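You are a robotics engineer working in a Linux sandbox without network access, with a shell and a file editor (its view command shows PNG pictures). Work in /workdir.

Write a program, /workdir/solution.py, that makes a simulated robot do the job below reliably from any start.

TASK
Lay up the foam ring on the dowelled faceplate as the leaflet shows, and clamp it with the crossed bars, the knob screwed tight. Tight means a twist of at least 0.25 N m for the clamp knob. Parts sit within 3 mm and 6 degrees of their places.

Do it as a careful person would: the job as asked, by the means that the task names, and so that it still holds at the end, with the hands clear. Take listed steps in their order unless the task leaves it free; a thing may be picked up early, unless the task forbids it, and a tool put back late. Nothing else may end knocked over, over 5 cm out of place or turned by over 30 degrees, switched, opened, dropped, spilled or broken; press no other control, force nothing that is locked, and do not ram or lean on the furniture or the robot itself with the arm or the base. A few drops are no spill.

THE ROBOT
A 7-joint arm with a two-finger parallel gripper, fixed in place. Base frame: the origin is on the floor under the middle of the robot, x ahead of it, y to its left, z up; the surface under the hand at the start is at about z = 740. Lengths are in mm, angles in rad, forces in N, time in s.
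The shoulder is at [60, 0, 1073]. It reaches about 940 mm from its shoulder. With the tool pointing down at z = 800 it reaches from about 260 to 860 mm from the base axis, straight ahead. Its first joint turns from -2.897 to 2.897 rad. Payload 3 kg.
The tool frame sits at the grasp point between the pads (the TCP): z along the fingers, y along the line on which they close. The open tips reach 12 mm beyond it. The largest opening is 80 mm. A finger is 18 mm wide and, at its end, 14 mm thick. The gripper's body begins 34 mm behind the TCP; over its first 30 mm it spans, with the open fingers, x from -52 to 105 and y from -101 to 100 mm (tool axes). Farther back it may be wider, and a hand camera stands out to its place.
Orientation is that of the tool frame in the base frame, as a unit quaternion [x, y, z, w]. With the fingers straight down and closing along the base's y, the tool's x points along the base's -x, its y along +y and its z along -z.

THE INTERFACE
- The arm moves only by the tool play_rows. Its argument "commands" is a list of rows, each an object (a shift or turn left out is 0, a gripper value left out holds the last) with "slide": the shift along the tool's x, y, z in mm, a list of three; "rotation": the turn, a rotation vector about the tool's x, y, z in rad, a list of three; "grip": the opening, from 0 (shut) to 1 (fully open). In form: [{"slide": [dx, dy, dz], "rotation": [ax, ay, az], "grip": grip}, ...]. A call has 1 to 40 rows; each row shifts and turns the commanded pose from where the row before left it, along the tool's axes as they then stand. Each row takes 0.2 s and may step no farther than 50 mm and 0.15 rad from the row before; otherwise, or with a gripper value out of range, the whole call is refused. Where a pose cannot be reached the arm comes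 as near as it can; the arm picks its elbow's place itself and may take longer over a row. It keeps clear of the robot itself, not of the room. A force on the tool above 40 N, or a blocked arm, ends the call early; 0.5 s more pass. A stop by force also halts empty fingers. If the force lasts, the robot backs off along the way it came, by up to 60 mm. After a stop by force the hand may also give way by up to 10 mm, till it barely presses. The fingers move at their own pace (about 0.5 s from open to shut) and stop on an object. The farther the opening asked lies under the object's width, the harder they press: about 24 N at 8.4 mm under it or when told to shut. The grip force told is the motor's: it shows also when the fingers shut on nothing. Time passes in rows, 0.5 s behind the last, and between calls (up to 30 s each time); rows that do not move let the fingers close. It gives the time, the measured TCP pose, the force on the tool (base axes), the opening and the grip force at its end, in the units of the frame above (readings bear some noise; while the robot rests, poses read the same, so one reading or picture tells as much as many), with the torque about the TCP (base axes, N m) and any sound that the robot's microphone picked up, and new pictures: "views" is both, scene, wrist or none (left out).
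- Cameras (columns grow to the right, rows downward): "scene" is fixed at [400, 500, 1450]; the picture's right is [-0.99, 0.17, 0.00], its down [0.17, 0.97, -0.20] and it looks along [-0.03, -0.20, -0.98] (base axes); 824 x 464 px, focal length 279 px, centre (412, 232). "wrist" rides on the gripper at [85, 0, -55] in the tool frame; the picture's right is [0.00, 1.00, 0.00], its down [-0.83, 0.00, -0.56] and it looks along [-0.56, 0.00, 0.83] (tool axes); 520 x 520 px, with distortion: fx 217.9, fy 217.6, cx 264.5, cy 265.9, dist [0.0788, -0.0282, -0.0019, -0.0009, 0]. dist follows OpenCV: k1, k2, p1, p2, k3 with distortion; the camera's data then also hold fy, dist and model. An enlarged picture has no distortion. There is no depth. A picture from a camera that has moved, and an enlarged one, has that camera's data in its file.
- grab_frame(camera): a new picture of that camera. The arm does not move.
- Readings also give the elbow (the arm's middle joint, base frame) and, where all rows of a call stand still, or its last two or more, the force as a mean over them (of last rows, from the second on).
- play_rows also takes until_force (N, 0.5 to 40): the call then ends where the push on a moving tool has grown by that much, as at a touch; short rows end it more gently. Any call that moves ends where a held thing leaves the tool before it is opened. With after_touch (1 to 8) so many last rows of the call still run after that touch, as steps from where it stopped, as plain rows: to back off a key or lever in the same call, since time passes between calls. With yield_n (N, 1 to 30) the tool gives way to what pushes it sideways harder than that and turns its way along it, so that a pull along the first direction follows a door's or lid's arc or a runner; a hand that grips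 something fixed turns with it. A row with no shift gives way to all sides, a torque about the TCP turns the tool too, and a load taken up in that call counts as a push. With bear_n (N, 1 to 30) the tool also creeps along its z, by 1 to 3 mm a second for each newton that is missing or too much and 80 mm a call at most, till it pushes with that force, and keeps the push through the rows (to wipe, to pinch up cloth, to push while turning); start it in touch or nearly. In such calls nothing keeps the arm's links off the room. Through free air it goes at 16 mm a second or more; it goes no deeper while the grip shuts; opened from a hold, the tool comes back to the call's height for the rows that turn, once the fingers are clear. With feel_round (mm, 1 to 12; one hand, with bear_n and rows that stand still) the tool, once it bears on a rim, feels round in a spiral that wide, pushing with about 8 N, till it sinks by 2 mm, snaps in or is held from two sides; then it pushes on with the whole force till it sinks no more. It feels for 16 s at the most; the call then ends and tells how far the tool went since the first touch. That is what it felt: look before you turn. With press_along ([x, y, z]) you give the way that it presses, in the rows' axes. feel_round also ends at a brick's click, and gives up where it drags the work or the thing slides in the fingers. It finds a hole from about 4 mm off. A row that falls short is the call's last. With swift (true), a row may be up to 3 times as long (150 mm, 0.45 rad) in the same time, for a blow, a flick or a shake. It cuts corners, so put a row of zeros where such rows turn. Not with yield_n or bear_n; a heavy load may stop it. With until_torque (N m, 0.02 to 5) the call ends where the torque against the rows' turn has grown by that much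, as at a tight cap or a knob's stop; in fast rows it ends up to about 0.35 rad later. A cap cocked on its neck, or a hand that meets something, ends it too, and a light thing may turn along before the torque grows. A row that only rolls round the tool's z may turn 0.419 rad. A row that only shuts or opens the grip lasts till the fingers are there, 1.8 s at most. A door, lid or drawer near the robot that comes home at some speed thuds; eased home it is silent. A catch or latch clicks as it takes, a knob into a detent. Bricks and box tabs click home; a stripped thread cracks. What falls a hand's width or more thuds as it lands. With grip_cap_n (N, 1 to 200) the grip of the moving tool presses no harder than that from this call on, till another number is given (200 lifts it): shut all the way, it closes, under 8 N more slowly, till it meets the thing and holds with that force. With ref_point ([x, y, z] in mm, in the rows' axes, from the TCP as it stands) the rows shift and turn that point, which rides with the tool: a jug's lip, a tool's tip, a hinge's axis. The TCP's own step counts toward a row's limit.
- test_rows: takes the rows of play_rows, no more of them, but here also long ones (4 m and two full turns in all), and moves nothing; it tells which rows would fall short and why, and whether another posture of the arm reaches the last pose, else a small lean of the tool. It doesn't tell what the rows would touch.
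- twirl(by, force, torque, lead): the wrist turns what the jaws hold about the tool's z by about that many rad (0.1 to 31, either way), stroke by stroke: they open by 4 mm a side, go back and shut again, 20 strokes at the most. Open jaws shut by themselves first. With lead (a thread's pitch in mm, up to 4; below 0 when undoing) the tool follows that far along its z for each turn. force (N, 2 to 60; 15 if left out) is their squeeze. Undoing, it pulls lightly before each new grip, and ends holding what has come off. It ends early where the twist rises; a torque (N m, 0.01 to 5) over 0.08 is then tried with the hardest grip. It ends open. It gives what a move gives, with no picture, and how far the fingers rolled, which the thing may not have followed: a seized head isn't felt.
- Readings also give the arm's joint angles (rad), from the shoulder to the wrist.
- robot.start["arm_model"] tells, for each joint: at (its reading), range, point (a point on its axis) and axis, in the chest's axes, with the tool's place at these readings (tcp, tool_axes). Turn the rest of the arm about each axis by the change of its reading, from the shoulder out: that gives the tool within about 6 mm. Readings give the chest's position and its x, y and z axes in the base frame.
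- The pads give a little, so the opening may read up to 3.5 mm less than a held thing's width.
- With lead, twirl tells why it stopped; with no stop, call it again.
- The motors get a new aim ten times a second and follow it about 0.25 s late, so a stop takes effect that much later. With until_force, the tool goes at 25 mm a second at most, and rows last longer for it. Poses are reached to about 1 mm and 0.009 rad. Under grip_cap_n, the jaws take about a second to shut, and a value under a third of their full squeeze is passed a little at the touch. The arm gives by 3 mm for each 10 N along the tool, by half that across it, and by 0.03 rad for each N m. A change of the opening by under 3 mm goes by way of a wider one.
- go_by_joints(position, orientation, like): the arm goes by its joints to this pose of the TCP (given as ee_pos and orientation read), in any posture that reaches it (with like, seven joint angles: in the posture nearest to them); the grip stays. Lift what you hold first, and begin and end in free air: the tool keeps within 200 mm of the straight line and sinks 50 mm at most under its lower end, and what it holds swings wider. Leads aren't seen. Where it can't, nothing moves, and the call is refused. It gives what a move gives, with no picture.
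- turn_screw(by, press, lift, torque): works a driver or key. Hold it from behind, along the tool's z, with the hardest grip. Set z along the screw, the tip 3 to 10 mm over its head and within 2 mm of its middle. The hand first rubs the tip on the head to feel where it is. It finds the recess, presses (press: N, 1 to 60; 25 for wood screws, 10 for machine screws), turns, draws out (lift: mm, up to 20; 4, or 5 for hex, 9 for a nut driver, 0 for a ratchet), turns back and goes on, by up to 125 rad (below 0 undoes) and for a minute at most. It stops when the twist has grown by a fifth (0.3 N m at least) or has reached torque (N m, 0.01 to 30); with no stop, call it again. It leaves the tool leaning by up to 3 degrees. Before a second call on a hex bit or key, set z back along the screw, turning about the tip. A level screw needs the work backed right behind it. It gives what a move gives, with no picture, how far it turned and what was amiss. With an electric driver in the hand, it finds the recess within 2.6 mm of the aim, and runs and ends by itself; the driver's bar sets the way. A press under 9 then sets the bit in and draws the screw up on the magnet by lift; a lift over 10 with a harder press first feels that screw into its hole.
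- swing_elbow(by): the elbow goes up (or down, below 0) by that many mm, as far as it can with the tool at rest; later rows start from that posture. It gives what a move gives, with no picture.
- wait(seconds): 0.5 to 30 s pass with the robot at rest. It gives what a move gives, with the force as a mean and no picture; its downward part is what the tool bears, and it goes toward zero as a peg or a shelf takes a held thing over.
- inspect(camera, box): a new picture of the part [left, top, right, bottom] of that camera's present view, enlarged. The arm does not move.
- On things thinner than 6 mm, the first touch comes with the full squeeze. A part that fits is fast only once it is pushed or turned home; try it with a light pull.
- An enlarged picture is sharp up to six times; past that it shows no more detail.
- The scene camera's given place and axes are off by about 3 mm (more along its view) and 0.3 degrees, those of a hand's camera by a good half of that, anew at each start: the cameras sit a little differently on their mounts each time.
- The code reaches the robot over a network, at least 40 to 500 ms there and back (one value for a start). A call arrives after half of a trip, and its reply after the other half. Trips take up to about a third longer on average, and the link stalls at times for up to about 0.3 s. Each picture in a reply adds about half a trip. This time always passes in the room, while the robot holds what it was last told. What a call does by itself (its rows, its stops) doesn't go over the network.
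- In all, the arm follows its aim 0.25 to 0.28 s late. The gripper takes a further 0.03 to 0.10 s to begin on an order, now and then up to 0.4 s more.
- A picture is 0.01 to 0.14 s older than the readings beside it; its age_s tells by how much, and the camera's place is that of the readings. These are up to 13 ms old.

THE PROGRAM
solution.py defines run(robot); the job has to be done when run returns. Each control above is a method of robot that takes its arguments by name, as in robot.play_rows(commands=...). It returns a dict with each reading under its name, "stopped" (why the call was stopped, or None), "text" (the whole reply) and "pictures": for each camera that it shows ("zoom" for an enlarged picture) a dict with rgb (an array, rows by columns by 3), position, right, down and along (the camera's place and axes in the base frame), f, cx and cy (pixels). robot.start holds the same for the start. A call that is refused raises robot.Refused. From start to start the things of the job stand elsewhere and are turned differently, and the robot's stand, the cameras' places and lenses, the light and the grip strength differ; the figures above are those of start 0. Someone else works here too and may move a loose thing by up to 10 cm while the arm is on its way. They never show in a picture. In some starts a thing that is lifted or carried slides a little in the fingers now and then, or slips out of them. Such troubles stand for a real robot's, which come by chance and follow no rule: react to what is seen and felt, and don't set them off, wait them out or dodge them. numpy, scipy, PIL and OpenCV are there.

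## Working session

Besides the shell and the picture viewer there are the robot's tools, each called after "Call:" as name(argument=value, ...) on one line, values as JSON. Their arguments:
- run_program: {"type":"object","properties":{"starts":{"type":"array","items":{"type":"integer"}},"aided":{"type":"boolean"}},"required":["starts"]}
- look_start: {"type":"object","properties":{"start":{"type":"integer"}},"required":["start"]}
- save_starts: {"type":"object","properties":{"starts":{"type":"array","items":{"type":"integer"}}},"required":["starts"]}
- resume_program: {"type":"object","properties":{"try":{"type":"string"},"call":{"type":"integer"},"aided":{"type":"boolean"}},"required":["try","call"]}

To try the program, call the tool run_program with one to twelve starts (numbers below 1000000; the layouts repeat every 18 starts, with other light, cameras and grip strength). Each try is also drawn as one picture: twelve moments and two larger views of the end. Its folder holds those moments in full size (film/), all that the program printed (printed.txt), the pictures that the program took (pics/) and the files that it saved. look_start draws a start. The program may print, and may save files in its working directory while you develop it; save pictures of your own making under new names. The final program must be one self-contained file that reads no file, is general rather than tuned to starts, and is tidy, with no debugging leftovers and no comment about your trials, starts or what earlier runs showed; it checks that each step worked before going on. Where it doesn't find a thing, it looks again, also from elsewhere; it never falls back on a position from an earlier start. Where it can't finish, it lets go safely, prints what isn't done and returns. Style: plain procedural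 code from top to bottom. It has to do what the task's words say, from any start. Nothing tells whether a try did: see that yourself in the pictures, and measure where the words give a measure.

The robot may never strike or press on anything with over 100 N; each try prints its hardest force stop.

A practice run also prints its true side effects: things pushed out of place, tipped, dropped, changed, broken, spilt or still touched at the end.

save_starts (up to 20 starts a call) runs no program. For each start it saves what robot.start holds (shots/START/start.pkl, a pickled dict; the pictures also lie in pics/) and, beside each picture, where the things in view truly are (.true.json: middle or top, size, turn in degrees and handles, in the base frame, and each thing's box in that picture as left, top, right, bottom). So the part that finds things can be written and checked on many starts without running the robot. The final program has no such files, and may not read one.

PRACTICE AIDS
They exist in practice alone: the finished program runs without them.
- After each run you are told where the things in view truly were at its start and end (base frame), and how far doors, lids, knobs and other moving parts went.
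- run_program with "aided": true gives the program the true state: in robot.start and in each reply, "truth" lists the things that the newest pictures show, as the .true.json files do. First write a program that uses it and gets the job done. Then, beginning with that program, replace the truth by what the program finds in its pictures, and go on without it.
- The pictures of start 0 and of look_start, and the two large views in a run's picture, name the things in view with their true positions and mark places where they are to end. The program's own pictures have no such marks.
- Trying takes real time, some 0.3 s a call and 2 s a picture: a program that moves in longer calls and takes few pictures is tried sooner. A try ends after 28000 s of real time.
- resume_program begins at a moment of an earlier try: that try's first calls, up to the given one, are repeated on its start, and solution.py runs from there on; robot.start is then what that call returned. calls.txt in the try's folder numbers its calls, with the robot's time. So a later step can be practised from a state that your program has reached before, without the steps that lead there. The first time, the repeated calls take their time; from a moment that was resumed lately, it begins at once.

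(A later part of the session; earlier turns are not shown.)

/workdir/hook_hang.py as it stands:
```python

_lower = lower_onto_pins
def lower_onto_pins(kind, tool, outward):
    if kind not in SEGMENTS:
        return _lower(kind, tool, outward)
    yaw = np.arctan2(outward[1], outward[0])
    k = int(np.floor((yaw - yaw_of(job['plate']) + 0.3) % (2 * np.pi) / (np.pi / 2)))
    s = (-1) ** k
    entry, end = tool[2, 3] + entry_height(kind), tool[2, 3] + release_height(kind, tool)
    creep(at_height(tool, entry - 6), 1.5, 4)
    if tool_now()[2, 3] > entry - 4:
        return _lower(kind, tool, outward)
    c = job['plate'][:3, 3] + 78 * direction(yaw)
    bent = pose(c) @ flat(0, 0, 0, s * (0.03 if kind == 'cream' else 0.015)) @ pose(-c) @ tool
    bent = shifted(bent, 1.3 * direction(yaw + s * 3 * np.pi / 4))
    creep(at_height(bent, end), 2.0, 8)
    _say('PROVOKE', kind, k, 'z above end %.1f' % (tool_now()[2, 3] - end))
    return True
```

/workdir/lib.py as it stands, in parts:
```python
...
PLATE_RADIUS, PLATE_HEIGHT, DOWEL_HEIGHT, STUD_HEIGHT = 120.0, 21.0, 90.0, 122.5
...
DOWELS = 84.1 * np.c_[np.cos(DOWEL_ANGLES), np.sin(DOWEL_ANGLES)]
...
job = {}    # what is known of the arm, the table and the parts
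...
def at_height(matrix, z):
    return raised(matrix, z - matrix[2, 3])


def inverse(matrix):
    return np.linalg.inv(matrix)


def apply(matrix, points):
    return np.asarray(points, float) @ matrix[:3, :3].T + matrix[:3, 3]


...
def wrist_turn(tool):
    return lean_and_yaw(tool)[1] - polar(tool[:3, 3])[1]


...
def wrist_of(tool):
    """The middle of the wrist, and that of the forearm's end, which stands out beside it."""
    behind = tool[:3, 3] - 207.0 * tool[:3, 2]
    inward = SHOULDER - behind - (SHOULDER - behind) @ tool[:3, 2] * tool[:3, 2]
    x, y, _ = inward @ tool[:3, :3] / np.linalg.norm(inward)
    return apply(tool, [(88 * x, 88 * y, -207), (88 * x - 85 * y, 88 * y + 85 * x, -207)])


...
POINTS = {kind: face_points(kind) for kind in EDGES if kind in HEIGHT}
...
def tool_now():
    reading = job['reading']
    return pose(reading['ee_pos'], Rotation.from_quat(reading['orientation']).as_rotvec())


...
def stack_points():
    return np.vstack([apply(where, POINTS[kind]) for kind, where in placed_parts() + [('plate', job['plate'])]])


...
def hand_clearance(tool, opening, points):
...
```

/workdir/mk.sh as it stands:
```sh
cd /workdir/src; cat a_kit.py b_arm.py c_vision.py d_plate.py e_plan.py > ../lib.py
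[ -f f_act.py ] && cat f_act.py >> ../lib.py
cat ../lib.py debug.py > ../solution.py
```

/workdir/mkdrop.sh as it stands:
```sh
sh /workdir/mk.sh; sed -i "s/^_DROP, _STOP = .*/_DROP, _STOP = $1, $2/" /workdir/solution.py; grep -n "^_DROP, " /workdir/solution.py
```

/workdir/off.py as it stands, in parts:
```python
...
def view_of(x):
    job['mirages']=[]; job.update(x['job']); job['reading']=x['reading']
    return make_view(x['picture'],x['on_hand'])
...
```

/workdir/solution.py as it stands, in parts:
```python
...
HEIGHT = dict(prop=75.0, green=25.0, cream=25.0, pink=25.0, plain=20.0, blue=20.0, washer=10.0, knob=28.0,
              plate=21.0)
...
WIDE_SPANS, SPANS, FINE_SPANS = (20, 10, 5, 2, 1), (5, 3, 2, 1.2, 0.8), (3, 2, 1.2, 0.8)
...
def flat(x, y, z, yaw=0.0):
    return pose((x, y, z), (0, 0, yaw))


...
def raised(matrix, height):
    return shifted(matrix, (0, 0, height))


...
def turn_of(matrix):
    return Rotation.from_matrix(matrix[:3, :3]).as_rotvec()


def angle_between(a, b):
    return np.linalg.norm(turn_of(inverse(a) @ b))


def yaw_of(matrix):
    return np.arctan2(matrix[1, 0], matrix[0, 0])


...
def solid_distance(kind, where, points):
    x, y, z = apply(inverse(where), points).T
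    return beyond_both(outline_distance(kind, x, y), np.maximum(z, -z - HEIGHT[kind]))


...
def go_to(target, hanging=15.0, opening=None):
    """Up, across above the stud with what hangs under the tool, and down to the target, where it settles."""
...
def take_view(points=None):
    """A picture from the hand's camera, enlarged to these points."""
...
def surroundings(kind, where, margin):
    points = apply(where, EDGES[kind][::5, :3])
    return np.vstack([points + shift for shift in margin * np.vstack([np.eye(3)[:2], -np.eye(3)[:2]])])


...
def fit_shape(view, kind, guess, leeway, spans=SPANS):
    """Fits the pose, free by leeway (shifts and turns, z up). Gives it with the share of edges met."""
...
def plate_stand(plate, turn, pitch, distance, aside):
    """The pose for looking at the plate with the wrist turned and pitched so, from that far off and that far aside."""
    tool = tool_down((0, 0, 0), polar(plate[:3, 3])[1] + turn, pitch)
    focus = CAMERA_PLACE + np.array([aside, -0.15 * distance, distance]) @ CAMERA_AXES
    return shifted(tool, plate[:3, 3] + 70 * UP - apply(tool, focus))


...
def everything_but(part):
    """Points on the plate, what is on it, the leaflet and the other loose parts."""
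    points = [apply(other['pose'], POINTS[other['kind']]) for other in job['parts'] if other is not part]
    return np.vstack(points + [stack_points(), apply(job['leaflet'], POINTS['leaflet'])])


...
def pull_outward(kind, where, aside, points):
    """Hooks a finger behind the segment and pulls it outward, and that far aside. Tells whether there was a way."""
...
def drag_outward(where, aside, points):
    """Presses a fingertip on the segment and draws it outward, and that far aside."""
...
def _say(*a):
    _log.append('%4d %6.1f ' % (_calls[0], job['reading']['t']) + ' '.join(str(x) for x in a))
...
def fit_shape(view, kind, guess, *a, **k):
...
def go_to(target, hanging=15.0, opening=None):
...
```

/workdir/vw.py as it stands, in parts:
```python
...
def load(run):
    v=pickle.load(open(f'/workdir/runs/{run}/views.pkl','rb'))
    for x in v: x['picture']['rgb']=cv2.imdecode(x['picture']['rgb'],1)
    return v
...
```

```bash
cd /workdir; awk '$1>=192 && $1<=292' runs/042_start126/log.txt | cut -c1-190
```

```text
 192  329.6 set_grip 50.5 -> 50.4
 195  331.8 VIEW 44 seen_on_seat
 195  331.8   fit plate_in_place plate met 0.94 [0.04 0.13 0.  ] [ 0.    0.   -0.01] at [419.08 260.72 761.69]
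 195  331.8   fit seen_on_seat cream met 0.95 [0.29 0.36 0.51] [0.05 0.14 0.02] at [496.66 260.97 812.2 ]
 195  331.8 do_step cream True ==========
 198  346.2 VIEW 45 look_closely
 198  346.2   fit look_closely cream met 1.00 [ 0.38 -0.26  0.  ] [ 0.    0.   -0.01] at [428.77  98.13 765.69]
 199  349.1 creep True z 783.9 err [ 0.18 -0.18  1.21] rot [-1.85 -0.75  1.26] F [0.5, 0.2, 0.2]
 200  351.4 follow SHORT z 779.7 err [-0.12 -0.98  7.01] rot [-1.11 -2.6   1.26] F [-0.7, -0.7, 2.6] | stopped in row 9: the force on the tool passed its
 200  351.4 creep False z 779.7 err [-0.12 -0.98  7.01] rot [-1.11 -2.6   1.26] F [-0.7, -0.7, 2.6]
 201  353.1 follow SHORT z 777.4 err [-42.2  43.2  -1.3] rot [-0.75  1.85 -0.  ] F [-0.1, -0.8, -0.4] | stopped in row 6: the force on the tool passed its
 205  357.6 VIEW 46 look_over
 205  357.6 update_parts missing [] n 9
 205  357.6 slide cream [ 49.5 -49.5   0. ] lean 0.00
 207  375.4 VIEW 47 look_closely
 207  375.4   fit look_closely cream met 1.00 [ 0.36 -0.24  0.  ] [0.   0.   0.03] at [431.    95.25 765.69]
 208  378.2 creep True z 783.0 err [ 0.86 -0.38  0.31] rot [ 3.34 -2.98  3.72] F [0.8, -0.2, -0.5]
 209  380.5 creep False z 777.3 err [0.86 0.12 4.61] rot [ 3.34 -2.98  3.72] F [-1.0, 0.5, 0.1]
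 210  382.5 follow SHORT z 777.4 err [-0.3 10.2  1.1] rot [-1.49  3.72 -2.6 ] F [0.2, 0.0, -0.3] | stopped in row 8: the force on the tool passed its
 214  387.1 VIEW 48 look_over
 214  387.1 update_parts missing [] n 9
 214  387.1 slide cream [ -0. -28.   0.] lean 0.00
 216  403.7 VIEW 49 look_closely
 216  403.7   fit look_closely cream met 1.00 [-0.31  0.2   0.  ] [ 0.    0.   -0.07] at [431.6   85.67 765.69]
 217  406.6 creep True z 782.9 err [0.31 0.75 0.21] rot [ 1.59  7.03 -0.41] F [0.5, 0.2, 0.2]
 218  408.8 creep False z 777.3 err [0.31 0.65 4.61] rot [-3.02 -3.3  -0.41] F [-0.3, 0.0, -0.5]
 223  416.7 VIEW 50 look_over
 223  416.7 update_parts missing [] n 9
 223  416.7 slide cream [ 17.22 -41.57   0.  ] lean 0.00
 225  421.1 VIEW 51 look_closely
 225  421.1   fit look_closely cream met 0.99 [0.47 0.25 0.  ] [ 0.    0.   -0.07] at [444.6   54.57 765.69]
 226  423.0 creep True z 784.4 err [ 1.52 -0.85 -0.29] rot [-3.99 -0.21 -2.11] F [-0.2, -0.6, 1.0]
 227  425.0 creep True z 765.4 err [ 1.02 -0.15 -0.29] rot [-3.99 -0.21 -2.11] F [0.5, -0.1, 0.7]
 228  426.0 creep True z 762.2 err [ 0.52 -1.55 -0.49] rot [ 6.2  -3.68 -2.11] F [-0.3, -0.9, -0.8]
 229  427.5 set_grip 0.0 -> 42.2
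 230  427.5 VIEW 52 first_hold
 230  427.5   fit first_hold cream met 1.00 [-0.67 -0.07  0.  ] [ 0.   -0.   -0.16] at [444.71  53.75 765.68]
 230  427.5   fit fit_held cream met 1.00 [-0.01  0.08 -0.18] [ 0.1   0.32 -0.07] at [444.79  53.75 765.49]
 230  427.5 first_hold misjudged [-0.08 -0.    0.18]
 230  427.5 pick cream True lean 0.00 turn -0.02 r 399
 233  431.7 VIEW 53 bring_onto_pins
 233  431.7   fit fit_held cream met 0.99 [-0.16  0.21 -0.09] [0.03 0.27 0.02] at [418.92 182.59 892.53]
 233  431.7   fit plate_in_place plate met 0.92 [ 0.12 -0.15  0.  ] [ 0.    0.   -0.01] at [419.17 260.44 761.69]
 234  433.1 creep True z 883.0 err [-0.08 -0.    0.88] rot [ 4.43  3.32 -2.4 ] F [-0.4, 0.2, -1.2]
 235  434.1 creep True z 878.7 err [-0.08 -0.1   0.58] rot [-7.12 -3.51 -2.42] F [0.1, 0.2, -0.3]
 236  434.9 creep True z 876.2 err [0.12 0.2  0.08] rot [4.56 1.32 5.72] F [0.4, 0.6, -0.1]
 237  436.9 creep True z 866.3 err [ 0.72 -0.   -0.82] rot [ 4.57  1.32 -2.4 ] F [0.7, -0.1, -0.4]
 238  439.1 creep True z 852.5 err [ 0.42 -0.36 -0.12] rot [-9.13 -3.49 -0.37] F [2.6, -0.6, 0.5]
 238  439.1 PROVOKE cream 3 z above end -0.1
 239  440.4 set_grip 50.5 -> 50.2
 242  442.6 VIEW 54 seen_on_seat
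 242  442.6   fit plate_in_place plate met 0.87 [0.17 0.08 0.  ] [ 0.    0.   -0.03] at [419.21 260.67 761.69]
 242  442.6   fit seen_on_seat cream met 0.37 [-0.85 -0.8   0.66] [ 0.58  0.41 -0.54] at [418.25 184.11 812.35]
 242  442.6 seen_on_seat UNSEEN
 245  446.4 VIEW 55 seen_on_seat
 245  446.4   fit plate_in_place plate met 0.85 [-0.13 -0.11  0.  ] [0.  0.  0.1] at [418.91 260.48 761.69]
 245  446.4   fit seen_on_seat cream met 0.53 [-0.83  1.77 -0.88] [ 0.88 -1.75  1.59] at [420.82 184.09 810.8 ]
 245  446.4 seen_on_seat UNSEEN
 247  451.6 VIEW 56 seen_on_seat
 247  451.6   fit plate_in_place plate met 0.93 [-0.06 -0.06  0.  ] [ 0.    0.   -0.04] at [418.98 260.53 761.69]
 247  451.6   fit seen_on_seat cream met 0.39 [-0.78  0.81  1.4 ] [-0.62 -0.48  0.31] at [419.87 184.04 813.08]
 247  451.6 seen_on_seat UNSEEN
 247  451.6 is_seated NOT SEATED
 249  463.7 creep True z 846.2 err [ 0.44 -0.31  0.26] rot [1.52 1.82 5.32] F [-0.5, 0.2, 0.6]
 250  466.5 creep True z 825.9 err [ 0.74  0.49 -0.04] rot [ 3.97  4.24 -3.41] F [-1.1, -0.1, 0.7]
 251  469.4 creep False z 826.2 err [ 5.63 -1.84  0.26] rot [ 1.47  2.6  -5.02] F [0.8, -0.7, -0.2]
 253  472.0 pull_outward PULL True z 812 aside -0.35
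 256  480.7 creep True z 846.0 err [1.07 1.77 0.06] rot [ 3.52 -2.56  0.93] F [-0.2, 0.5, 0.4]
 257  483.5 creep True z 825.2 err [-0.23  0.77 -0.74] rot [-1.49  1.74 -4.26] F [0.4, -0.2, 0.4]
 258  486.6 creep False z 825.7 err [-3.73 -0.96 -0.24] rot [-1.79  1.92 -1.84] F [-0.9, 0.9, 0.4]
 260  489.3 pull_outward PULL True z 812 aside 0.35
 263  496.1 creep True z 857.7 err [ 0.54 -0.5   1.01] rot [-1.73 -1.   -0.13] F [-0.1, 0.9, 0.1]
 264  498.8 creep True z 838.6 err [0.24 0.1  1.91] rot [-1.73 -1.   -1.87] F [-0.2, 0.0, -0.5]
 265  501.7 creep False z 837.4 err [0.94 5.6  0.71] rot [-1.73 -1.    4.33] F [0.2, 1.0, -0.2]
 267  504.2 pull_outward PULL True z 834 aside -0.00
 268  504.2 VIEW 57 seen_on_seat
 268  504.2   fit plate_in_place plate met 0.90 [0.25 0.11 0.  ] [ 0.    0.   -0.14] at [419.29 260.7  761.69]
 268  504.2   fit seen_on_seat cream met 0.46 [-0.29  0.3  -0.42] [-0.43  1.67 -0.47] at [419.36 183.55 811.26]
 268  504.2 seen_on_seat UNSEEN
 271  508.1 VIEW 58 seen_on_seat
 271  508.1   fit plate_in_place plate met 0.80 [-0.57 -0.13  0.  ] [0.   0.   0.28] at [418.48 260.46 761.69]
 271  508.1   fit seen_on_seat cream met 0.52 [-0.94  1.25 -0.72] [ 0.75 -1.53  1.6 ] at [420.31 184.21 810.96]
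 271  508.1 seen_on_seat UNSEEN
 273  513.3 VIEW 59 seen_on_seat
 273  513.3   fit plate_in_place plate met 0.92 [-0.08 -0.02  0.  ] [ 0.   0.  -0.1] at [418.96 260.57 761.69]
 273  513.3   fit seen_on_seat cream met 0.38 [-0.82  0.55 -0.77] [-0.38 -0.53  1.14] at [419.6  184.09 810.92]
 273  513.3 seen_on_seat UNSEEN
 273  513.3 is_seated NOT SEATED
 275  520.2 creep True z 860.3 err [-0.04 -0.13  1.28] rot [ 0.   -6.58 -0.16] F [-0.4, -0.5, -0.1]
 276  525.4 creep False z 829.6 err [-0.64  0.07  6.58] rot [-2.83 -0.93 -0.02] F [-1.0, 0.2, 1.4]
 278  530.7 drag_outward DRAG aside -0.35
 281  537.6 creep True z 860.9 err [0.15 0.63 1.88] rot [-1.7  -0.48  5.42] F [-1.2, -0.5, 0.6]
 282  543.4 creep False z 829.6 err [0.65 0.03 6.58] rot [ 4.45  2.41 -4.18] F [-0.5, -0.3, 1.1]
 284  548.5 drag_outward DRAG aside 0.35
 287  556.7 creep True z 859.2 err [-1.26  0.84  0.18] rot [ 1.98 -4.09 -1.96] F [-0.2, 0.0, -0.4]
 288  561.8 creep False z 829.5 err [-1.26 -0.26  6.48] rot [-0.02  5.99 -0.46] F [-0.5, 0.0, 1.4]
 290  567.1 drag_outward DRAG aside -0.00
 291  567.1 VIEW 60 seen_on_seat
 291  567.1   fit plate_in_place plate met 0.94 [0.12 0.03 0.  ] [ 0.    0.   -0.05] at [419.16 260.62 761.69]
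 291  567.1   fit seen_on_seat cream met 0.92 [0.69 0.62 0.26] [-0.14  0.18  0.1 ] at [419.67 182.58 811.94]
 291  567.1 settle SETTLE True
 291  567.1 do_step cream True ==========
```

```bash
cd /workdir; sed -n 197,222p runs/042_start126/calls.txt | cut -c1-260; cat vw.py | head -40; python3 vw.py 042_start126 3 480 45 46 47 48 49 50
```

```text
197 346.2 s play_rows
198 346.3 s inspect
199 349.1 s play_rows
200 351.4 s play_rows
201 353.1 s play_rows
202 353.8 s play_rows
203 355.0 s play_rows
204 357.6 s play_rows
205 357.7 s inspect
206 375.4 s play_rows
207 375.4 s inspect
208 378.2 s play_rows
209 380.5 s play_rows
210 382.5 s play_rows
211 383.3 s play_rows
212 384.5 s play_rows
213 387.1 s play_rows
214 387.1 s inspect
215 403.7 s play_rows
216 403.8 s inspect
217 406.6 s play_rows
218 408.8 s play_rows
219 412.2 s play_rows
220 412.9 s play_rows
221 414.1 s play_rows
222 416.7 s play_rows
import pickle,sys,cv2,numpy as np
def load(run):
    v=pickle.load(open(f'/workdir/runs/{run}/views.pkl','rb'))
    for x in v: x['picture']['rgb']=cv2.imdecode(x['picture']['rgb'],1)
    return v
def sheet(ims,out,n=4,size=400):
    ims=[cv2.resize(i,(size,size*i.shape[0]//i.shape[1]),interpolation=cv2.INTER_AREA) for i in ims]
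    W=np.zeros((size*((len(ims)+n-1)//n),size*n,3),np.uint8)
    for j,i in enumerate(ims): W[(j//n)*size:(j//n)*size+i.shape[0],(j%n)*size:(j%n+1)*size]=i
    cv2.imwrite(out,W[...,::-1])
if __name__=='__main__':
    v=load(sys.argv[1]); idx=[int(a) for a in sys.argv[4:]] or range(len(v))
    ims=[]
    for i in idx:
        im=v[i]['picture']['rgb'].copy(); cv2.putText(im,str(i),(5,30),0,1,(255,0,0),2); ims.append(im)
    sheet(ims,'/workdir/pics/v.png',int(sys.argv[2]),int(sys.argv[3]))
```

View /workdir/pics/v.png

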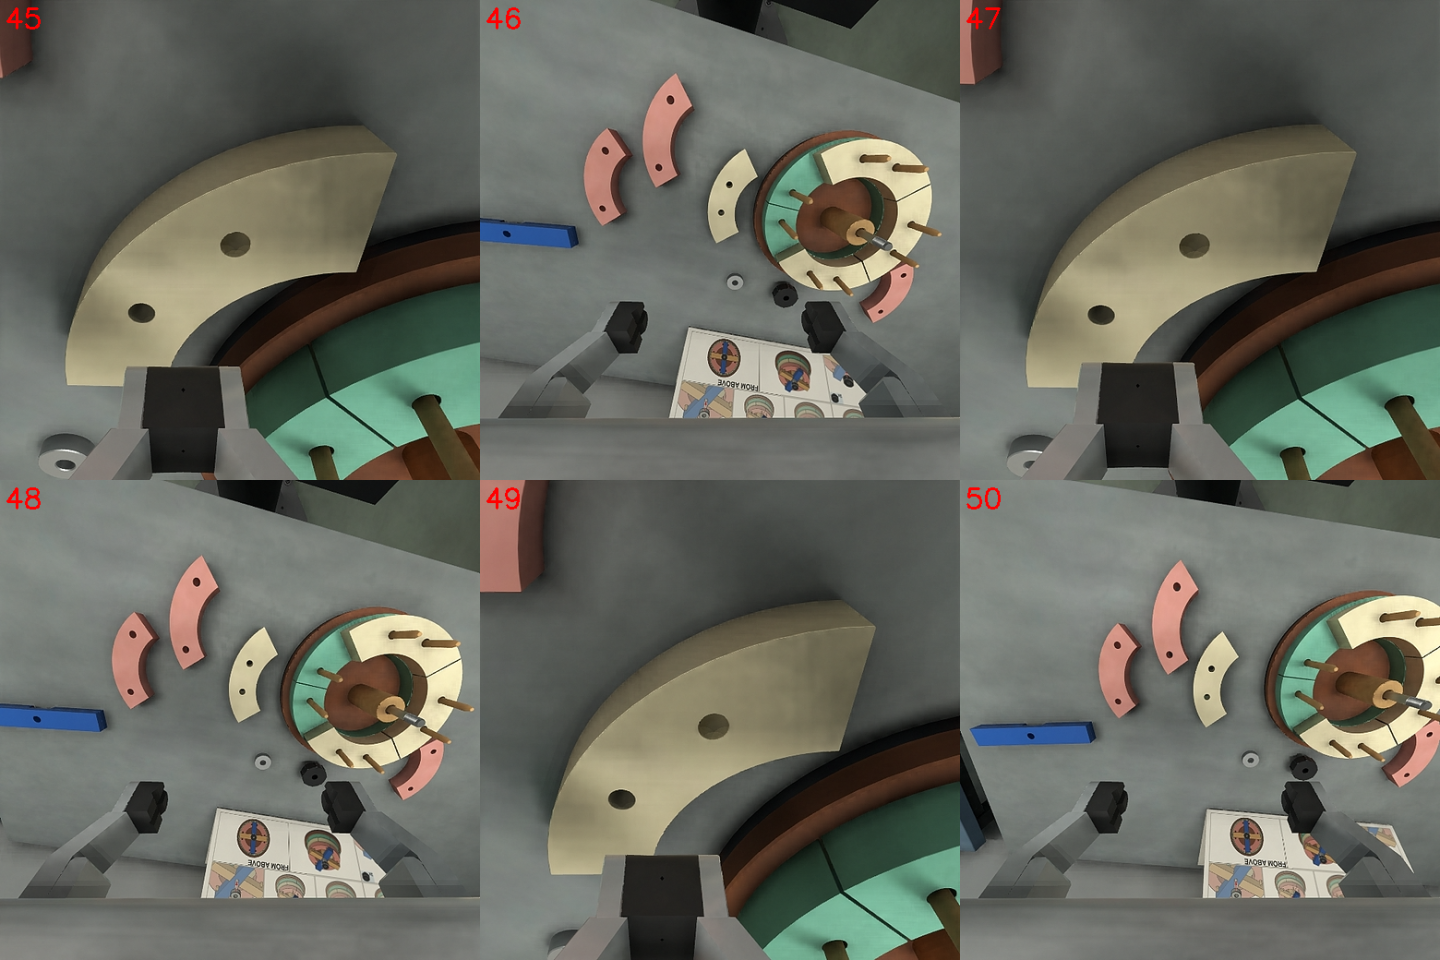

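```bash
cd /workdir; cat off.py; cat > q1.py <<'EOF'
from off import *
V=vw.load('042_start126')
np.set_printoptions(precision=1,suppress=True,linewidth=160)
for n,z in ((45,777.5),(47,777.3),(49,777.3)):
    x=V[n]; view_of(x); t=at_height(tool_now(),z)
    tips=apply(job['plate'],np.r_[np.c_[DOWELS,np.full(8,DOWEL_HEIGHT)],[(0,0,STUD_HEIGHT)]])
    own=apply(inverse(t),tips)
    print(n,t[:3,3],'turn',wrist_turn(t),'clear',hand_clearance(t,0,stack_points()),'leaflet',hand_clearance(t,0,apply(job['leaflet'], POINTS['leaflet'])))
    print(own[np.linalg.norm(own[:,:2],axis=1)<175])
    print('forearm',wrist_of(t))
EOF
python3 q1.py; ls runs/042_start126 runs/042_start126/film
```

```text
import vw, numpy as np, lib
from lib import *
np.set_printoptions(precision=2, suppress=True, linewidth=200)
def view_of(x):
    job['mirages']=[]; job.update(x['job']); job['reading']=x['reading']
    return make_view(x['picture'],x['on_hand'])
def draw(x,view,fits,scale=2):
    im=cv2.resize(x['picture']['rgb'],None,fx=scale,fy=scale,interpolation=cv2.INTER_CUBIC)
    for kind,where in fits:
        e=open_edges(view,kind,where); m=match_edges(view,e,where,1.0)
        if m is None: continue
        p=project(view,apply(where,e[m['seen'],:3]))[0]
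        for q,a in zip(p,m['agrees']): cv2.circle(im,tuple(np.round(((q+0.5)*scale-0.5)*16).astype(int)),20,(0,255,0) if a else (255,0,0),-1,cv2.LINE_AA,4)
    return im
45 [428.5  91.  777.5] turn 0.5267088858941719 clear 12.880326464507123 leaflet 64.606344854187
[[-154.3   56.2  -74.4]
 [ -37.5  169.2  -74.5]
 [ -38.9   85.1  -74.4]
 [ -70.2   54.8  -74.3]
 [-111.   128.3 -107. ]]
forearm [[342.9  70.2 984.5]
 [322.4 152.6 984.3]]
47 [431.6  87.2 777.3] turn 0.5230955193819528 clear 11.788094153646227 leaflet 64.23301349991539
[[-153.6   63.4  -75.1]
 [ -37.8   90.5  -74.8]
 [ -69.5   60.7  -74.8]
 [-109.1  134.7 -107.7]]
forearm [[346.1  67.7 984.4]
 [326.4 150.4 984.1]]
49 [432.1  79.5 777.3] turn 0.5215632028262498 clear 14.870121029798383 leaflet 64.14564202059796
[[-157.2   72.6  -74.6]
 [ -40.9   97.2  -74.8]
 [ -73.3   68.1  -74.7]]
forearm [[345.4  61.5 984.1]
 [327.4 144.6 983.8]]
runs/042_start126:
calls.txt
film
film.png
log.txt
pics
printed.txt
solution.py
states.pkl
views.pkl

runs/042_start126/film:
00_0s.png
01_22s.png
02_64s.png
03_89s.png
04_114s.png
05_149s.png
06_197s.png
07_244s.png
08_330s.png
09_425s.png
10_562s.png
11_687s.png
```

```bash
cd /workdir; for f in runs/*/log.txt; do grep -E "SHORT.*passed its| slide " $f | sed "s#^#$(basename $(dirname $f)) #" | cut -c1-150; done | tail -90
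```

```text
028_start10  594 1048.8 slide knob [-10.61  10.61   0.  ] lean 0.00
028_start10  631 1148.1 slide knob [-10.61  10.61   0.  ] lean 0.00
028_start10  660 1224.3 follow SHORT z 780.4 err [-8.7  0.7  1.3] rot [ 2.56 -1.21 -0.  ] F [-0.5, 0.4, 0.2] | stopped in row 3: the force on the tool
028_start10  664 1228.8 slide knob [15.  0.  0.] lean 0.00
028_start10  678 1280.7 slide knob [15.  0.  0.] lean 0.00
028_start10  692 1331.1 slide knob [15.  0.  0.] lean 0.00
028_start10  706 1382.0 slide knob [15.  0.  0.] lean 0.00
028_start12  519  990.5 slide knob [15.  0.  0.] lean 0.00
028_start12  529 1049.1 follow SHORT z 780.2 err [-7.4 -0.5  0.8] rot [ 1.23 -1.58  0.  ] F [-0.2, 1.0, 0.5] | stopped in row 3: the force on the tool
028_start12  533 1057.2 slide knob [15.  0.  0.] lean 0.00
028_start12  543 1115.1 follow SHORT z 781.0 err [-7.1  0.1  1.7] rot [-1.24  1.57  0.  ] F [-0.4, 0.1, 0.3] | stopped in row 3: the force on the tool
028_start12  547 1123.5 slide knob [15.  0.  0.] lean 0.00
028_start12  561 1190.2 slide knob [15.  0.  0.] lean 0.00
028_start12  575 1258.1 slide knob [15.  0.  0.] lean 0.00
028_start12  586 1312.8 slide knob [15.  0.  0.] lean 0.00
028_start12  599 1369.9 slide knob [15.  0.  0.] lean 0.40
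028_start12  603 1377.1 slide knob [-19.8 -19.8   0. ] lean 0.40
028_start12  611 1420.1 slide knob [15.  0.  0.] lean 0.40
028_start17  601 1318.7 follow SHORT z 780.3 err [-3.41 -1.41  1.  ] rot [-3.06  2.57  2.82] F [-0.9, 0.5, 0.9] | stopped in row 3: the force on the t
028_start17  604 1321.9 slide knob [10.61 10.61  0.  ] lean 0.00
028_start17  621 1403.0 slide knob [15.  0.  0.] lean 0.00
028_start17  634 1459.2 slide knob [15.  0.  0.] lean 0.00
028_start17  651 1535.8 slide knob [15.  0.  0.] lean 0.00
028_start17  659 1579.5 slide knob [15.  0.  0.] lean 0.00
028_start17  672 1635.0 slide knob [15.  0.  0.] lean 0.00
028_start17  680 1678.8 slide knob [15.  0.  0.] lean 0.00
028_start17  685 1719.4 follow SHORT z 780.4 err [-3.8 -0.7  1.1] rot [0. 0. 0.] F [-0.6, 0.0, 0.2] | stopped in row 3: the force on the tool passed i
028_start17  688 1722.5 slide knob [15.  0.  0.] lean 0.00
028_start4  228  381.2 slide cream [-70.71 -70.71   0.  ] lean 0.60
028_start4  544  950.6 follow SHORT z 780.1 err [-4.7  0.4  0.7] rot [0.22 1.99 0.  ] F [0.6, 0.3, 0.5] | stopped in row 3: the force on the tool pass
028_start4  548  955.3 slide knob [15.  0.  0.] lean 0.00
028_start4  553  992.9 slide knob [ 5.74 13.86  0.  ] lean 0.00
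028_start4  562 1038.0 slide knob [10.61 10.61  0.  ] lean 0.00
028_start4  578 1091.3 slide knob [ 0. 15.  0.] lean 0.00
028_start4  610 1182.5 slide knob [ 0. 15.  0.] lean 0.00
028_start4  642 1273.6 slide knob [ 0. 15.  0.] lean 0.00
029_start10  605 1147.6 slide knob [-10.61 -10.61   0.  ] lean 0.20
030_start10   51  106.9 slide knob [-25.87 -10.72   0.  ] lean 0.00
032_start7   31   84.3 slide knob [-10.72 -25.87   0.  ] lean 0.00
033_start110  290  443.5 slide pink [-70.   0.   0.] lean 0.40
033_start111  356  644.7 slide pink [-70.71 -70.71   0.  ] lean 0.60
033_start112  214  425.4 slide cream [-70.71 -70.71   0.  ] lean 0.60
033_start115  315  512.6 slide plain [-17.22 -41.57   0.  ] lean 0.40
033_start116  333  522.1 slide plain [-38.27 -92.39   0.  ] lean 0.60
033_start116  397  719.4 slide blue [-26.94 -22.35   0.  ] lean 0.00
033_start116  399  723.6 slide blue [-27.01 -22.25   0.  ] lean 0.00
033_start116  407  735.4 slide blue [-25.69 -23.77   0.  ] lean 0.00
036_start0  405  862.5 slide plain [-26.79 -64.67   0.  ] lean 0.40
036_start0  414  891.6 slide plain [-31.82 -31.82   0.  ] lean 0.40
037_start116   63  171.5 slide blue [ 0. 45.  0.] lean 0.00
037_start116   65  190.9 slide blue [17.22 41.57  0.  ] lean 0.00
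037_start116   74  205.1 slide blue [17.22 41.57  0.  ] lean 0.00
037_start116   76  224.7 slide blue [31.82 31.82  0.  ] lean 0.00
037_start116   85  239.4 slide blue [31.82 31.82  0.  ] lean 0.00
037_start116   99  281.5 slide blue [10.61 10.61  0.  ] lean 0.00
037_start116  104  292.4 slide blue [13.86  5.74  0.  ] lean 0.00
037_start116  113  305.5 slide blue [13.86  5.74  0.  ] lean 0.00
037_start116  127  351.5 slide blue [13.86  5.74  0.  ] lean 0.00
037_start116  136  390.3 slide blue [13.86  5.74  0.  ] lean 0.00
037_start116  148  412.4 slide blue [13.86  5.74  0.  ] lean 0.00
037_start116  165  479.1 slide blue [13.86  5.74  0.  ] lean 0.00
037_start9   30   91.6 slide blue [-64.67 -26.79   0.  ] lean 0.60
037_start9   39  121.8 slide blue [-41.57 -17.22   0.  ] lean 0.20
037_start9   48  152.0 slide blue [-41.57 -17.22   0.  ] lean 0.20
038_start117  355  537.0 slide blue [-100.    0.    0.] lean 0.60
038_start117  364  563.5 slide blue [-41.57 -17.22   0.  ] lean 0.20
038_start117  373  590.2 slide blue [-19.8 -19.8   0. ] lean 0.20
038_start117  382  615.7 slide blue [-25.87  10.72   0.  ] lean 0.20
038_start117  391  632.8 slide blue [-15.   0.   0.] lean 0.00
038_start119  308  513.0 slide plain [-64.67  26.79   0.  ] lean 0.40
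038_start119  317  540.0 slide plain [-25.87  10.72   0.  ] lean 0.20
038_start119  326  566.3 slide plain [-28.   0.   0.] lean 0.20
038_start123   50  107.3 slide prop [-10.61  10.61   0.  ] lean 0.00
038_start123   59  133.3 slide prop [-10.61  10.61   0.  ] lean 0.00
038_start123   61  152.8 slide prop [-19.8  19.8   0. ] lean 0.00
038_start123   67  172.1 follow SHORT z 785.0 err [ 5.4 -6.1  1. ] rot [-1.94 -2.06  0.  ] F [0.3, -0.3, 0.3] | stopped in row 7: the force on the too
038_start123   71  176.8 slide prop [-19.8  19.8   0. ] lean 0.00
038_start123   73  189.5 slide prop [-13.86   5.74   0.  ] lean 0.00
038_start123   83  209.8 slide prop [-13.86   5.74   0.  ] lean 0.00
038_start124  328  665.3 slide plain [-92.39 -38.27   0.  ] lean 0.60
038_start124  337  696.9 slide plain [-64.67 -26.79   0.  ] lean 0.60
038_start124  346  727.8 slide plain [-64.67 -26.79   0.  ] lean 0.40
038_start124  355  757.8 slide plain [-45.   0.   0.] lean 0.40
042_start126  200  351.4 follow SHORT z 779.7 err [-0.12 -0.98  7.01] rot [-1.11 -2.6   1.26] F [-0.7, -0.7, 2.6] | stopped in row 9: the force on the
042_start126  201  353.1 follow SHORT z 777.4 err [-42.2  43.2  -1.3] rot [-0.75  1.85 -0.  ] F [-0.1, -0.8, -0.4] | stopped in row 6: the force on th
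042_start126  205  357.6 slide cream [ 49.5 -49.5   0. ] lean 0.00
042_start126  210  382.5 follow SHORT z 777.4 err [-0.3 10.2  1.1] rot [-1.49  3.72 -2.6 ] F [0.2, 0.0, -0.3] | stopped in row 8: the force on the too
042_start126  214  387.1 slide cream [ -0. -28.   0.] lean 0.00
042_start126  223  416.7 slide cream [ 17.22 -41.57   0.  ] lean 0.00
042_start128  392  738.7 slide pink [-70.   0.   0.] lean 0.40
```

```bash
cd /workdir; grep -E "SETTLE" runs/*/log.txt | cut -c1-100; python3 vw.py 042_start126 3 520 54 55 56 57 58 59
```

```text
runs/017_start1/log.txt: 138  252.3 settle SETTLE False
runs/018_start2/log.txt: 190  320.5 settle SETTLE True
runs/019_start3/log.txt:  85  175.8 settle SETTLE True
runs/020_start1/log.txt: 136  259.1 settle SETTLE True
runs/021_start2/log.txt: 159  311.1 settle SETTLE True
runs/021_start2/log.txt: 236  451.8 settle SETTLE True
runs/021_start6/log.txt: 142  320.6 settle SETTLE True
runs/021_start6/log.txt: 222  490.5 settle SETTLE True
runs/021_start7/log.txt: 392  855.2 settle SETTLE True
runs/024_start7/log.txt: 146  304.5 settle SETTLE True
runs/024_start8/log.txt: 207  391.2 settle SETTLE True
runs/026_start15/log.txt: 279  665.4 settle SETTLE False
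runs/033_start108/log.txt: 199  423.4 settle SETTLE False
runs/033_start111/log.txt: 223  431.3 settle SETTLE True
runs/033_start114/log.txt: 206  379.2 settle SETTLE True
runs/034_start108/log.txt:  27  346.0 settle SETTLE True
runs/035_start114/log.txt: 113  575.3 settle SETTLE False
runs/036_start0/log.txt: 186  441.9 settle SETTLE True
runs/036_start13/log.txt: 265  551.9 settle SETTLE True
runs/042_start126/log.txt: 291  567.1 settle SETTLE True
runs/042_start128/log.txt: 314  618.3 settle SETTLE True
```

View /workdir/pics/v.png

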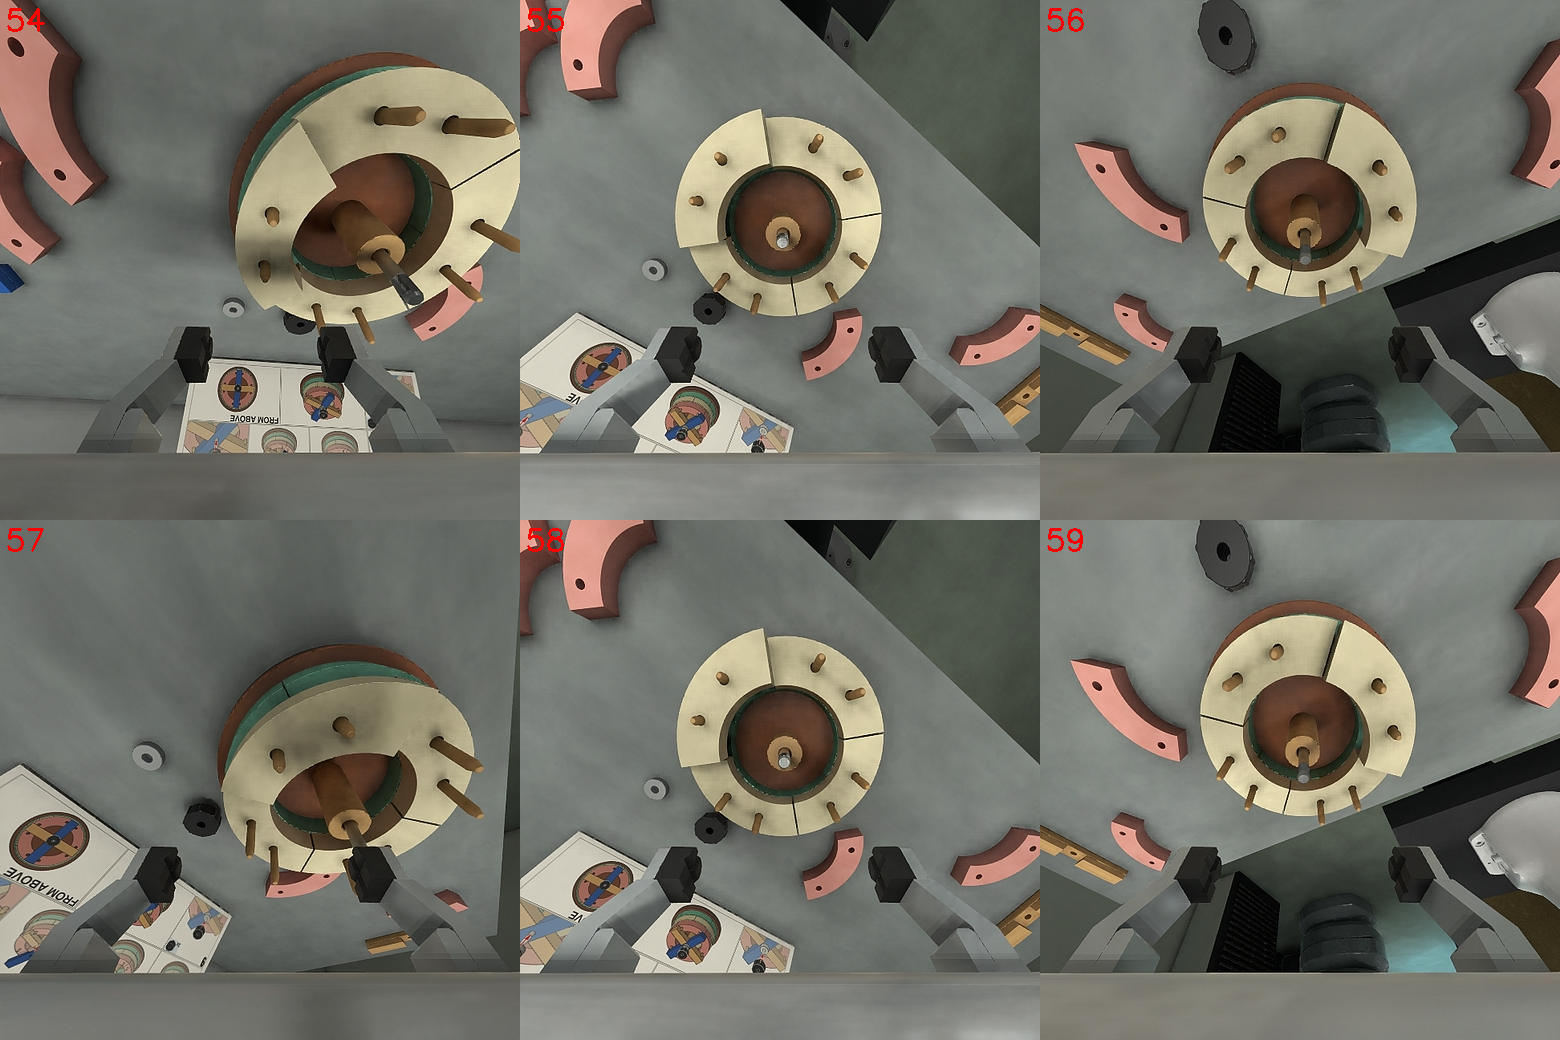

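```bash
cd /workdir; cat > hook_meas.py <<'EOF'

def _measure(tag, kind, seat):
    go_to(plate_stand(job['plate'], 0.0, 0.3, 215, 0), opening=80)
    view = take_view(surroundings('plate', raised(job['plate'], 30), 0))
    plate = job['plate']
    M = flat(81.2, 0, -12.5)
    fits = [fit_shape(view, kind, raised(plate @ seat, z), (1, 1, 3, 0.05, 0.05, 0.03), FINE_SPANS + (0.6,)) for z in range(0, 30, 4)]
    where, met = max(fits, key=lambda f: f[1])
    d = inverse(plate @ seat @ M) @ where @ M
    out = 'hung %s %s met %.2f' % (d[:3, 3], np.degrees(turn_of(d)), met)
    for name, other in job['placed']:
        if name == kind and angle_between(seat, other) < 2:
            v = dict(view, solids=view['solids'] + [(kind, where)])
            w, m = fit_shape(v, kind, plate @ other, (1, 1, 0, 0, 0, 0.03), FINE_SPANS + (0.6,))
            e = inverse(plate @ other @ M) @ w @ M
            out += ' | nb%+d %s %.2f' % (np.sign(yaw_of(inverse(seat) @ other)), e[:2, 3], np.degrees(yaw_of(e)))
    _say('MEAS', view['n'], tag, out)
    return d[2, 3] < 3
def settle(kind, seat):
    neighbours = [(job['plate'] @ other, np.sign(yaw_of(inverse(seat) @ other)))
                  for name, other in job['placed'] if name == kind and angle_between(seat, other) < 2]
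    hung = raised(job['plate'] @ seat, HEIGHT[kind] - 3)
    _measure('start', kind, seat)
    for aside, hooked in ((0.35, True), (0.35, False), (0.0, True), (0.0, False), (0.7, True), (0.7, False)):
        for where, side in neighbours:
            others = np.vstack([everything_but(None), apply(hung, POINTS[kind])])
            others = others[solid_distance(kind, where, others) > 0.5]
            h = hooked and pull_outward(kind, where, aside * side, others)
            if not h:
                drag_outward(where, aside * side, others)
            if _measure('%s nb%+d %.2f' % ('hook' if h else 'drag', side, aside), kind, seat): return True
        away = -aside * sum(side for _, side in neighbours)
        h = hooked and pull_outward(kind, hung, away, everything_but(None))
        if not h:
            drag_outward(job['plate'] @ seat, away, everything_but(None))
        if _measure('%s hung %.2f' % ('hook' if h else 'drag', away), kind, seat): return True
    return False
EOF
sh mkdrop.sh "[]" 9; cat hook_hang.py hook_meas.py >> solution.py
```

```text
1902:_DROP, _STOP = [], 9
```

Call:
run_program(starts=[126,128,129,130])

```text
start 126: the program ran to its end; ended at 511 s after 281 calls; force stops 0; side effects: none; picture: runs/043_start126/film.png
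truly, at the start (base frame, mm): green foam segment middle [352.0, 443.0, 752.0], turned 0.0 degrees; green foam segment middle [553.0, 540.0, 752.0], turned -1.0 degrees; green foam segment middle [310.0, -194.0, 752.0], turned 85.0 degrees; green foam segment middle [538.0, 75.0, 752.0], turned -179.0 degrees; cream foam segment middle [350.0, 530.0, 752.0], turned 2.0 degrees; cream foam segment middle [559.0, 643.0, 752.0], turned -13.0 degrees; cream foam segment middle [361.0, 90.0, 752.0], turned 179.0 degrees; cream foam segment middle [535.0, -10.0, 752.0], turned 179.0 degrees; pink foam segment middle [367.0, 639.0, 752.0], turned -17.0 degrees; pink foam segment middle [530.0, 436.0, 752.0], turned 3.0 degrees; pink foam segment middle [369.0, -9.0, 752.0], turned 176.0 degrees; pink foam segment middle [449.0, -88.0, 752.0], turned 178.0 degrees; centre prop middle [673.0, 355.0, 777.0], turned -169.0 degrees; plain clamp bar middle [414.0, 787.0, 750.0], turned -176.0 degrees; blue clamp bar middle [573.0, -245.0, 750.0], turned -82.0 degrees; thick washer middle [584.0, 148.0, 745.0], turned -115.0 degrees
truly, at the end (base frame, mm): green foam segment middle [365.0, 206.0, 774.0], turned 135.0 degrees; green foam segment middle [475.0, 206.0, 774.0], turned -135.0 degrees; green foam segment middle [475.0, 315.0, 774.0], turned -45.0 degrees; green foam segment middle [365.0, 315.0, 774.0], turned 45.0 degrees; cream foam segment middle [420.0, 185.0, 799.0], turned -179.0 degrees; cream foam segment middle [345.0, 261.0, 799.0], turned 91.0 degrees; cream foam segment middle [420.0, 336.0, 799.0], turned 0.0 degrees; cream foam segment middle [495.0, 260.0, 799.0], turned -90.0 degrees; pink foam segment middle [367.0, 639.0, 752.0], turned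 -17.0 degrees; pink foam segment middle [530.0, 436.0, 752.0], turned 3.0 degrees; pink foam segment middle [369.0, -9.0, 752.0], turned 176.0 degrees; pink foam segment middle [449.0, -88.0, 752.0], turned 178.0 degrees; centre prop middle [420.0, 260.0, 799.0], turned -79.0 degrees; plain clamp bar middle [414.0, 787.0, 750.0], turned -176.0 degrees; blue clamp bar middle [573.0, -245.0, 750.0], turned -82.0 degrees; thick washer middle [584.0, 148.0, 745.0], turned -115.0 degrees
Not done: pink, pink, pink, pink, plain, blue, washer, knob
cpu 37 views 59 placed 9

start 128: the program ran to its end; ended at 475 s after 270 calls; force stops 0; side effects: none; picture: runs/043_start128/film.png
truly, at the start (base frame, mm): green foam segment middle [598.0, 43.0, 752.0], turned -47.0 degrees; green foam segment middle [800.0, -58.0, 752.0], turned -46.0 degrees; green foam segment middle [235.0, -383.0, 752.0], turned 134.0 degrees; green foam segment middle [454.0, -353.0, 752.0], turned 134.0 degrees; cream foam segment middle [655.0, 124.0, 752.0], turned -44.0 degrees; cream foam segment middle [846.0, 30.0, 752.0], turned 140.0 degrees; cream foam segment middle [340.0, -221.0, 752.0], turned 132.0 degrees; cream foam segment middle [397.0, -418.0, 752.0], turned 135.0 degrees; pink foam segment middle [884.0, 257.0, 752.0], turned 140.0 degrees; pink foam segment middle [729.0, -125.0, 752.0], turned -47.0 degrees; pink foam segment middle [277.0, -288.0, 752.0], turned 136.0 degrees; pink foam segment middle [341.0, -620.0, 752.0], turned 19.0 degrees; centre prop middle [671.0, -286.0, 777.0], turned -141.0 degrees; plain clamp bar middle [842.0, 139.0, 750.0], turned -44.0 degrees; blue clamp bar middle [111.0, -474.0, 750.0], turned 95.0 degrees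; thick washer middle [486.0, -531.0, 745.0], turned 17.0 degrees
truly, at the end (base frame, mm): green foam segment middle [517.0, -225.0, 774.0], turned 180.0 degrees; green foam segment middle [439.0, -148.0, 774.0], turned 90.0 degrees; green foam segment middle [593.0, -149.0, 774.0], turned -90.0 degrees; green foam segment middle [516.0, -71.0, 774.0], turned -1.0 degrees; cream foam segment middle [569.0, -95.0, 821.0], turned -45.0 degrees; cream foam segment middle [463.0, -95.0, 799.0], turned 45.0 degrees; cream foam segment middle [570.0, -202.0, 799.0], turned -135.0 degrees; cream foam segment middle [463.0, -201.0, 799.0], turned 135.0 degrees; pink foam segment middle [884.0, 257.0, 752.0], turned 140.0 degrees; pink foam segment middle [729.0, -125.0, 752.0], turned -47.0 degrees; pink foam segment middle [277.0, -288.0, 752.0], turned 136.0 degrees; pink foam segment middle [341.0, -620.0, 752.0], turned 19.0 degrees; centre prop middle [516.0, -149.0, 799.0], turned -141.0 degrees; plain clamp bar middle [842.0, 139.0, 750.0], turned -44.0 degrees; blue clamp bar middle [111.0, -474.0, 750.0], turned 95.0 degrees; thick washer middle [486.0, -531.0, 745.0], turned 17.0 degrees
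Not done: pink, pink, pink, pink, plain, blue, washer, knob
cpu 39 views 59 placed 9

start 129: the program ran to its end; ended at 480 s after 275 calls; force stops 0; side effects: none; picture: runs/043_start129/film.png
truly, at the start (base frame, mm): green foam segment middle [295.0, 503.0, 752.0], turned -2.0 degrees; green foam segment middle [480.0, 577.0, 752.0], turned 1.0 degrees; green foam segment middle [393.0, -212.0, 752.0], turned 155.0 degrees; green foam segment middle [519.0, 126.0, 752.0], turned 178.0 degrees; cream foam segment middle [292.0, 618.0, 752.0], turned -19.0 degrees; cream foam segment middle [485.0, 662.0, 752.0], turned -2.0 degrees; cream foam segment middle [315.0, 136.0, 752.0], turned -174.0 degrees; cream foam segment middle [525.0, 35.0, 752.0], turned 0.0 degrees; pink foam segment middle [343.0, 819.0, 752.0], turned 2.0 degrees; pink foam segment middle [496.0, 487.0, 752.0], turned -5.0 degrees; pink foam segment middle [308.0, 17.0, 752.0], turned 158.0 degrees; pink foam segment middle [537.0, -50.0, 752.0], turned -174.0 degrees; centre prop middle [605.0, 492.0, 777.0], turned -3.0 degrees; plain clamp bar middle [473.0, 727.0, 750.0], turned -1.0 degrees; blue clamp bar middle [336.0, -113.0, 750.0], turned 0.0 degrees; thick washer middle [575.0, 381.0, 745.0], turned -171.0 degrees
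truly, at the end (base frame, mm): green foam segment middle [315.0, 365.0, 774.0], turned 45.0 degrees; green foam segment middle [425.0, 256.0, 774.0], turned -135.0 degrees; green foam segment middle [425.0, 365.0, 774.0], turned -45.0 degrees; green foam segment middle [315.0, 256.0, 774.0], turned 135.0 degrees; cream foam segment middle [370.0, 386.0, 799.0], turned 1.0 degrees; cream foam segment middle [446.0, 310.0, 799.0], turned -90.0 degrees; cream foam segment middle [294.0, 310.0, 799.0], turned 90.0 degrees; cream foam segment middle [370.0, 236.0, 799.0], turned -180.0 degrees; pink foam segment middle [343.0, 819.0, 752.0], turned 2.0 degrees; pink foam segment middle [496.0, 487.0, 752.0], turned -5.0 degrees; pink foam segment middle [308.0, 17.0, 752.0], turned 158.0 degrees; pink foam segment middle [537.0, -50.0, 752.0], turned -174.0 degrees; centre prop middle [369.0, 311.0, 799.0], turned 88.0 degrees; plain clamp bar middle [473.0, 727.0, 750.0], turned -1.0 degrees; blue clamp bar middle [336.0, -113.0, 750.0], turned 0.0 degrees; thick washer middle [575.0, 381.0, 745.0], turned -171.0 degrees
Not done: pink, pink, pink, pink, plain, blue, washer, knob
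cpu 31 views 55 placed 9

start 130: the program ran to its end; ended at 635 s after 297 calls; force stops 0; side effects: none; picture: runs/043_start130/film.png
truly, at the start (base frame, mm): green foam segment middle [399.0, 451.0, 752.0], turned -3.0 degrees; green foam segment middle [650.0, 545.0, 752.0], turned 13.0 degrees; green foam segment middle [400.0, -94.0, 752.0], turned -179.0 degrees; green foam segment middle [590.0, 42.0, 752.0], turned 178.0 degrees; cream foam segment middle [417.0, 538.0, 752.0], turned 0.0 degrees; cream foam segment middle [656.0, 651.0, 752.0], turned -4.0 degrees; cream foam segment middle [392.0, 83.0, 752.0], turned 178.0 degrees; cream foam segment middle [589.0, -41.0, 752.0], turned 178.0 degrees; pink foam segment middle [455.0, 636.0, 752.0], turned 5.0 degrees; pink foam segment middle [585.0, 433.0, 752.0], turned 3.0 degrees; pink foam segment middle [415.0, -13.0, 752.0], turned -177.0 degrees; pink foam segment middle [595.0, -172.0, 752.0], turned -95.0 degrees; centre prop middle [661.0, 237.0, 777.0], turned -92.0 degrees; plain clamp bar middle [421.0, 726.0, 750.0], turned -166.0 degrees; blue clamp bar middle [425.0, -240.0, 750.0], turned 75.0 degrees; thick washer middle [712.0, 93.0, 745.0], turned -18.0 degrees
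truly, at the end (base frame, mm): green foam segment middle [416.0, 206.0, 774.0], turned 135.0 degrees; green foam segment middle [415.0, 315.0, 774.0], turned 45.0 degrees; green foam segment middle [525.0, 206.0, 774.0], turned -135.0 degrees; green foam segment middle [525.0, 314.0, 774.0], turned -45.0 degrees; cream foam segment middle [470.0, 336.0, 799.0], turned 0.0 degrees; cream foam segment middle [545.0, 260.0, 799.0], turned -90.0 degrees; cream foam segment middle [394.0, 260.0, 799.0], turned 90.0 degrees; cream foam segment middle [470.0, 184.0, 799.0], turned 180.0 degrees; pink foam segment middle [455.0, 636.0, 752.0], turned 5.0 degrees; pink foam segment middle [585.0, 433.0, 752.0], turned 3.0 degrees; pink foam segment middle [415.0, -13.0, 752.0], turned -177.0 degrees; pink foam segment middle [595.0, -172.0, 752.0], turned -95.0 degrees; centre prop middle [470.0, 259.0, 799.0], turned -47.0 degrees; plain clamp bar middle [421.0, 726.0, 750.0], turned -166.0 degrees; blue clamp bar middle [425.0, -240.0, 750.0], turned 75.0 degrees; thick washer middle [712.0, 93.0, 745.0], turned -18.0 degrees
Not done: pink, pink, pink, pink, plain, blue, washer, knob
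cpu 62 views 66 placed 9
```

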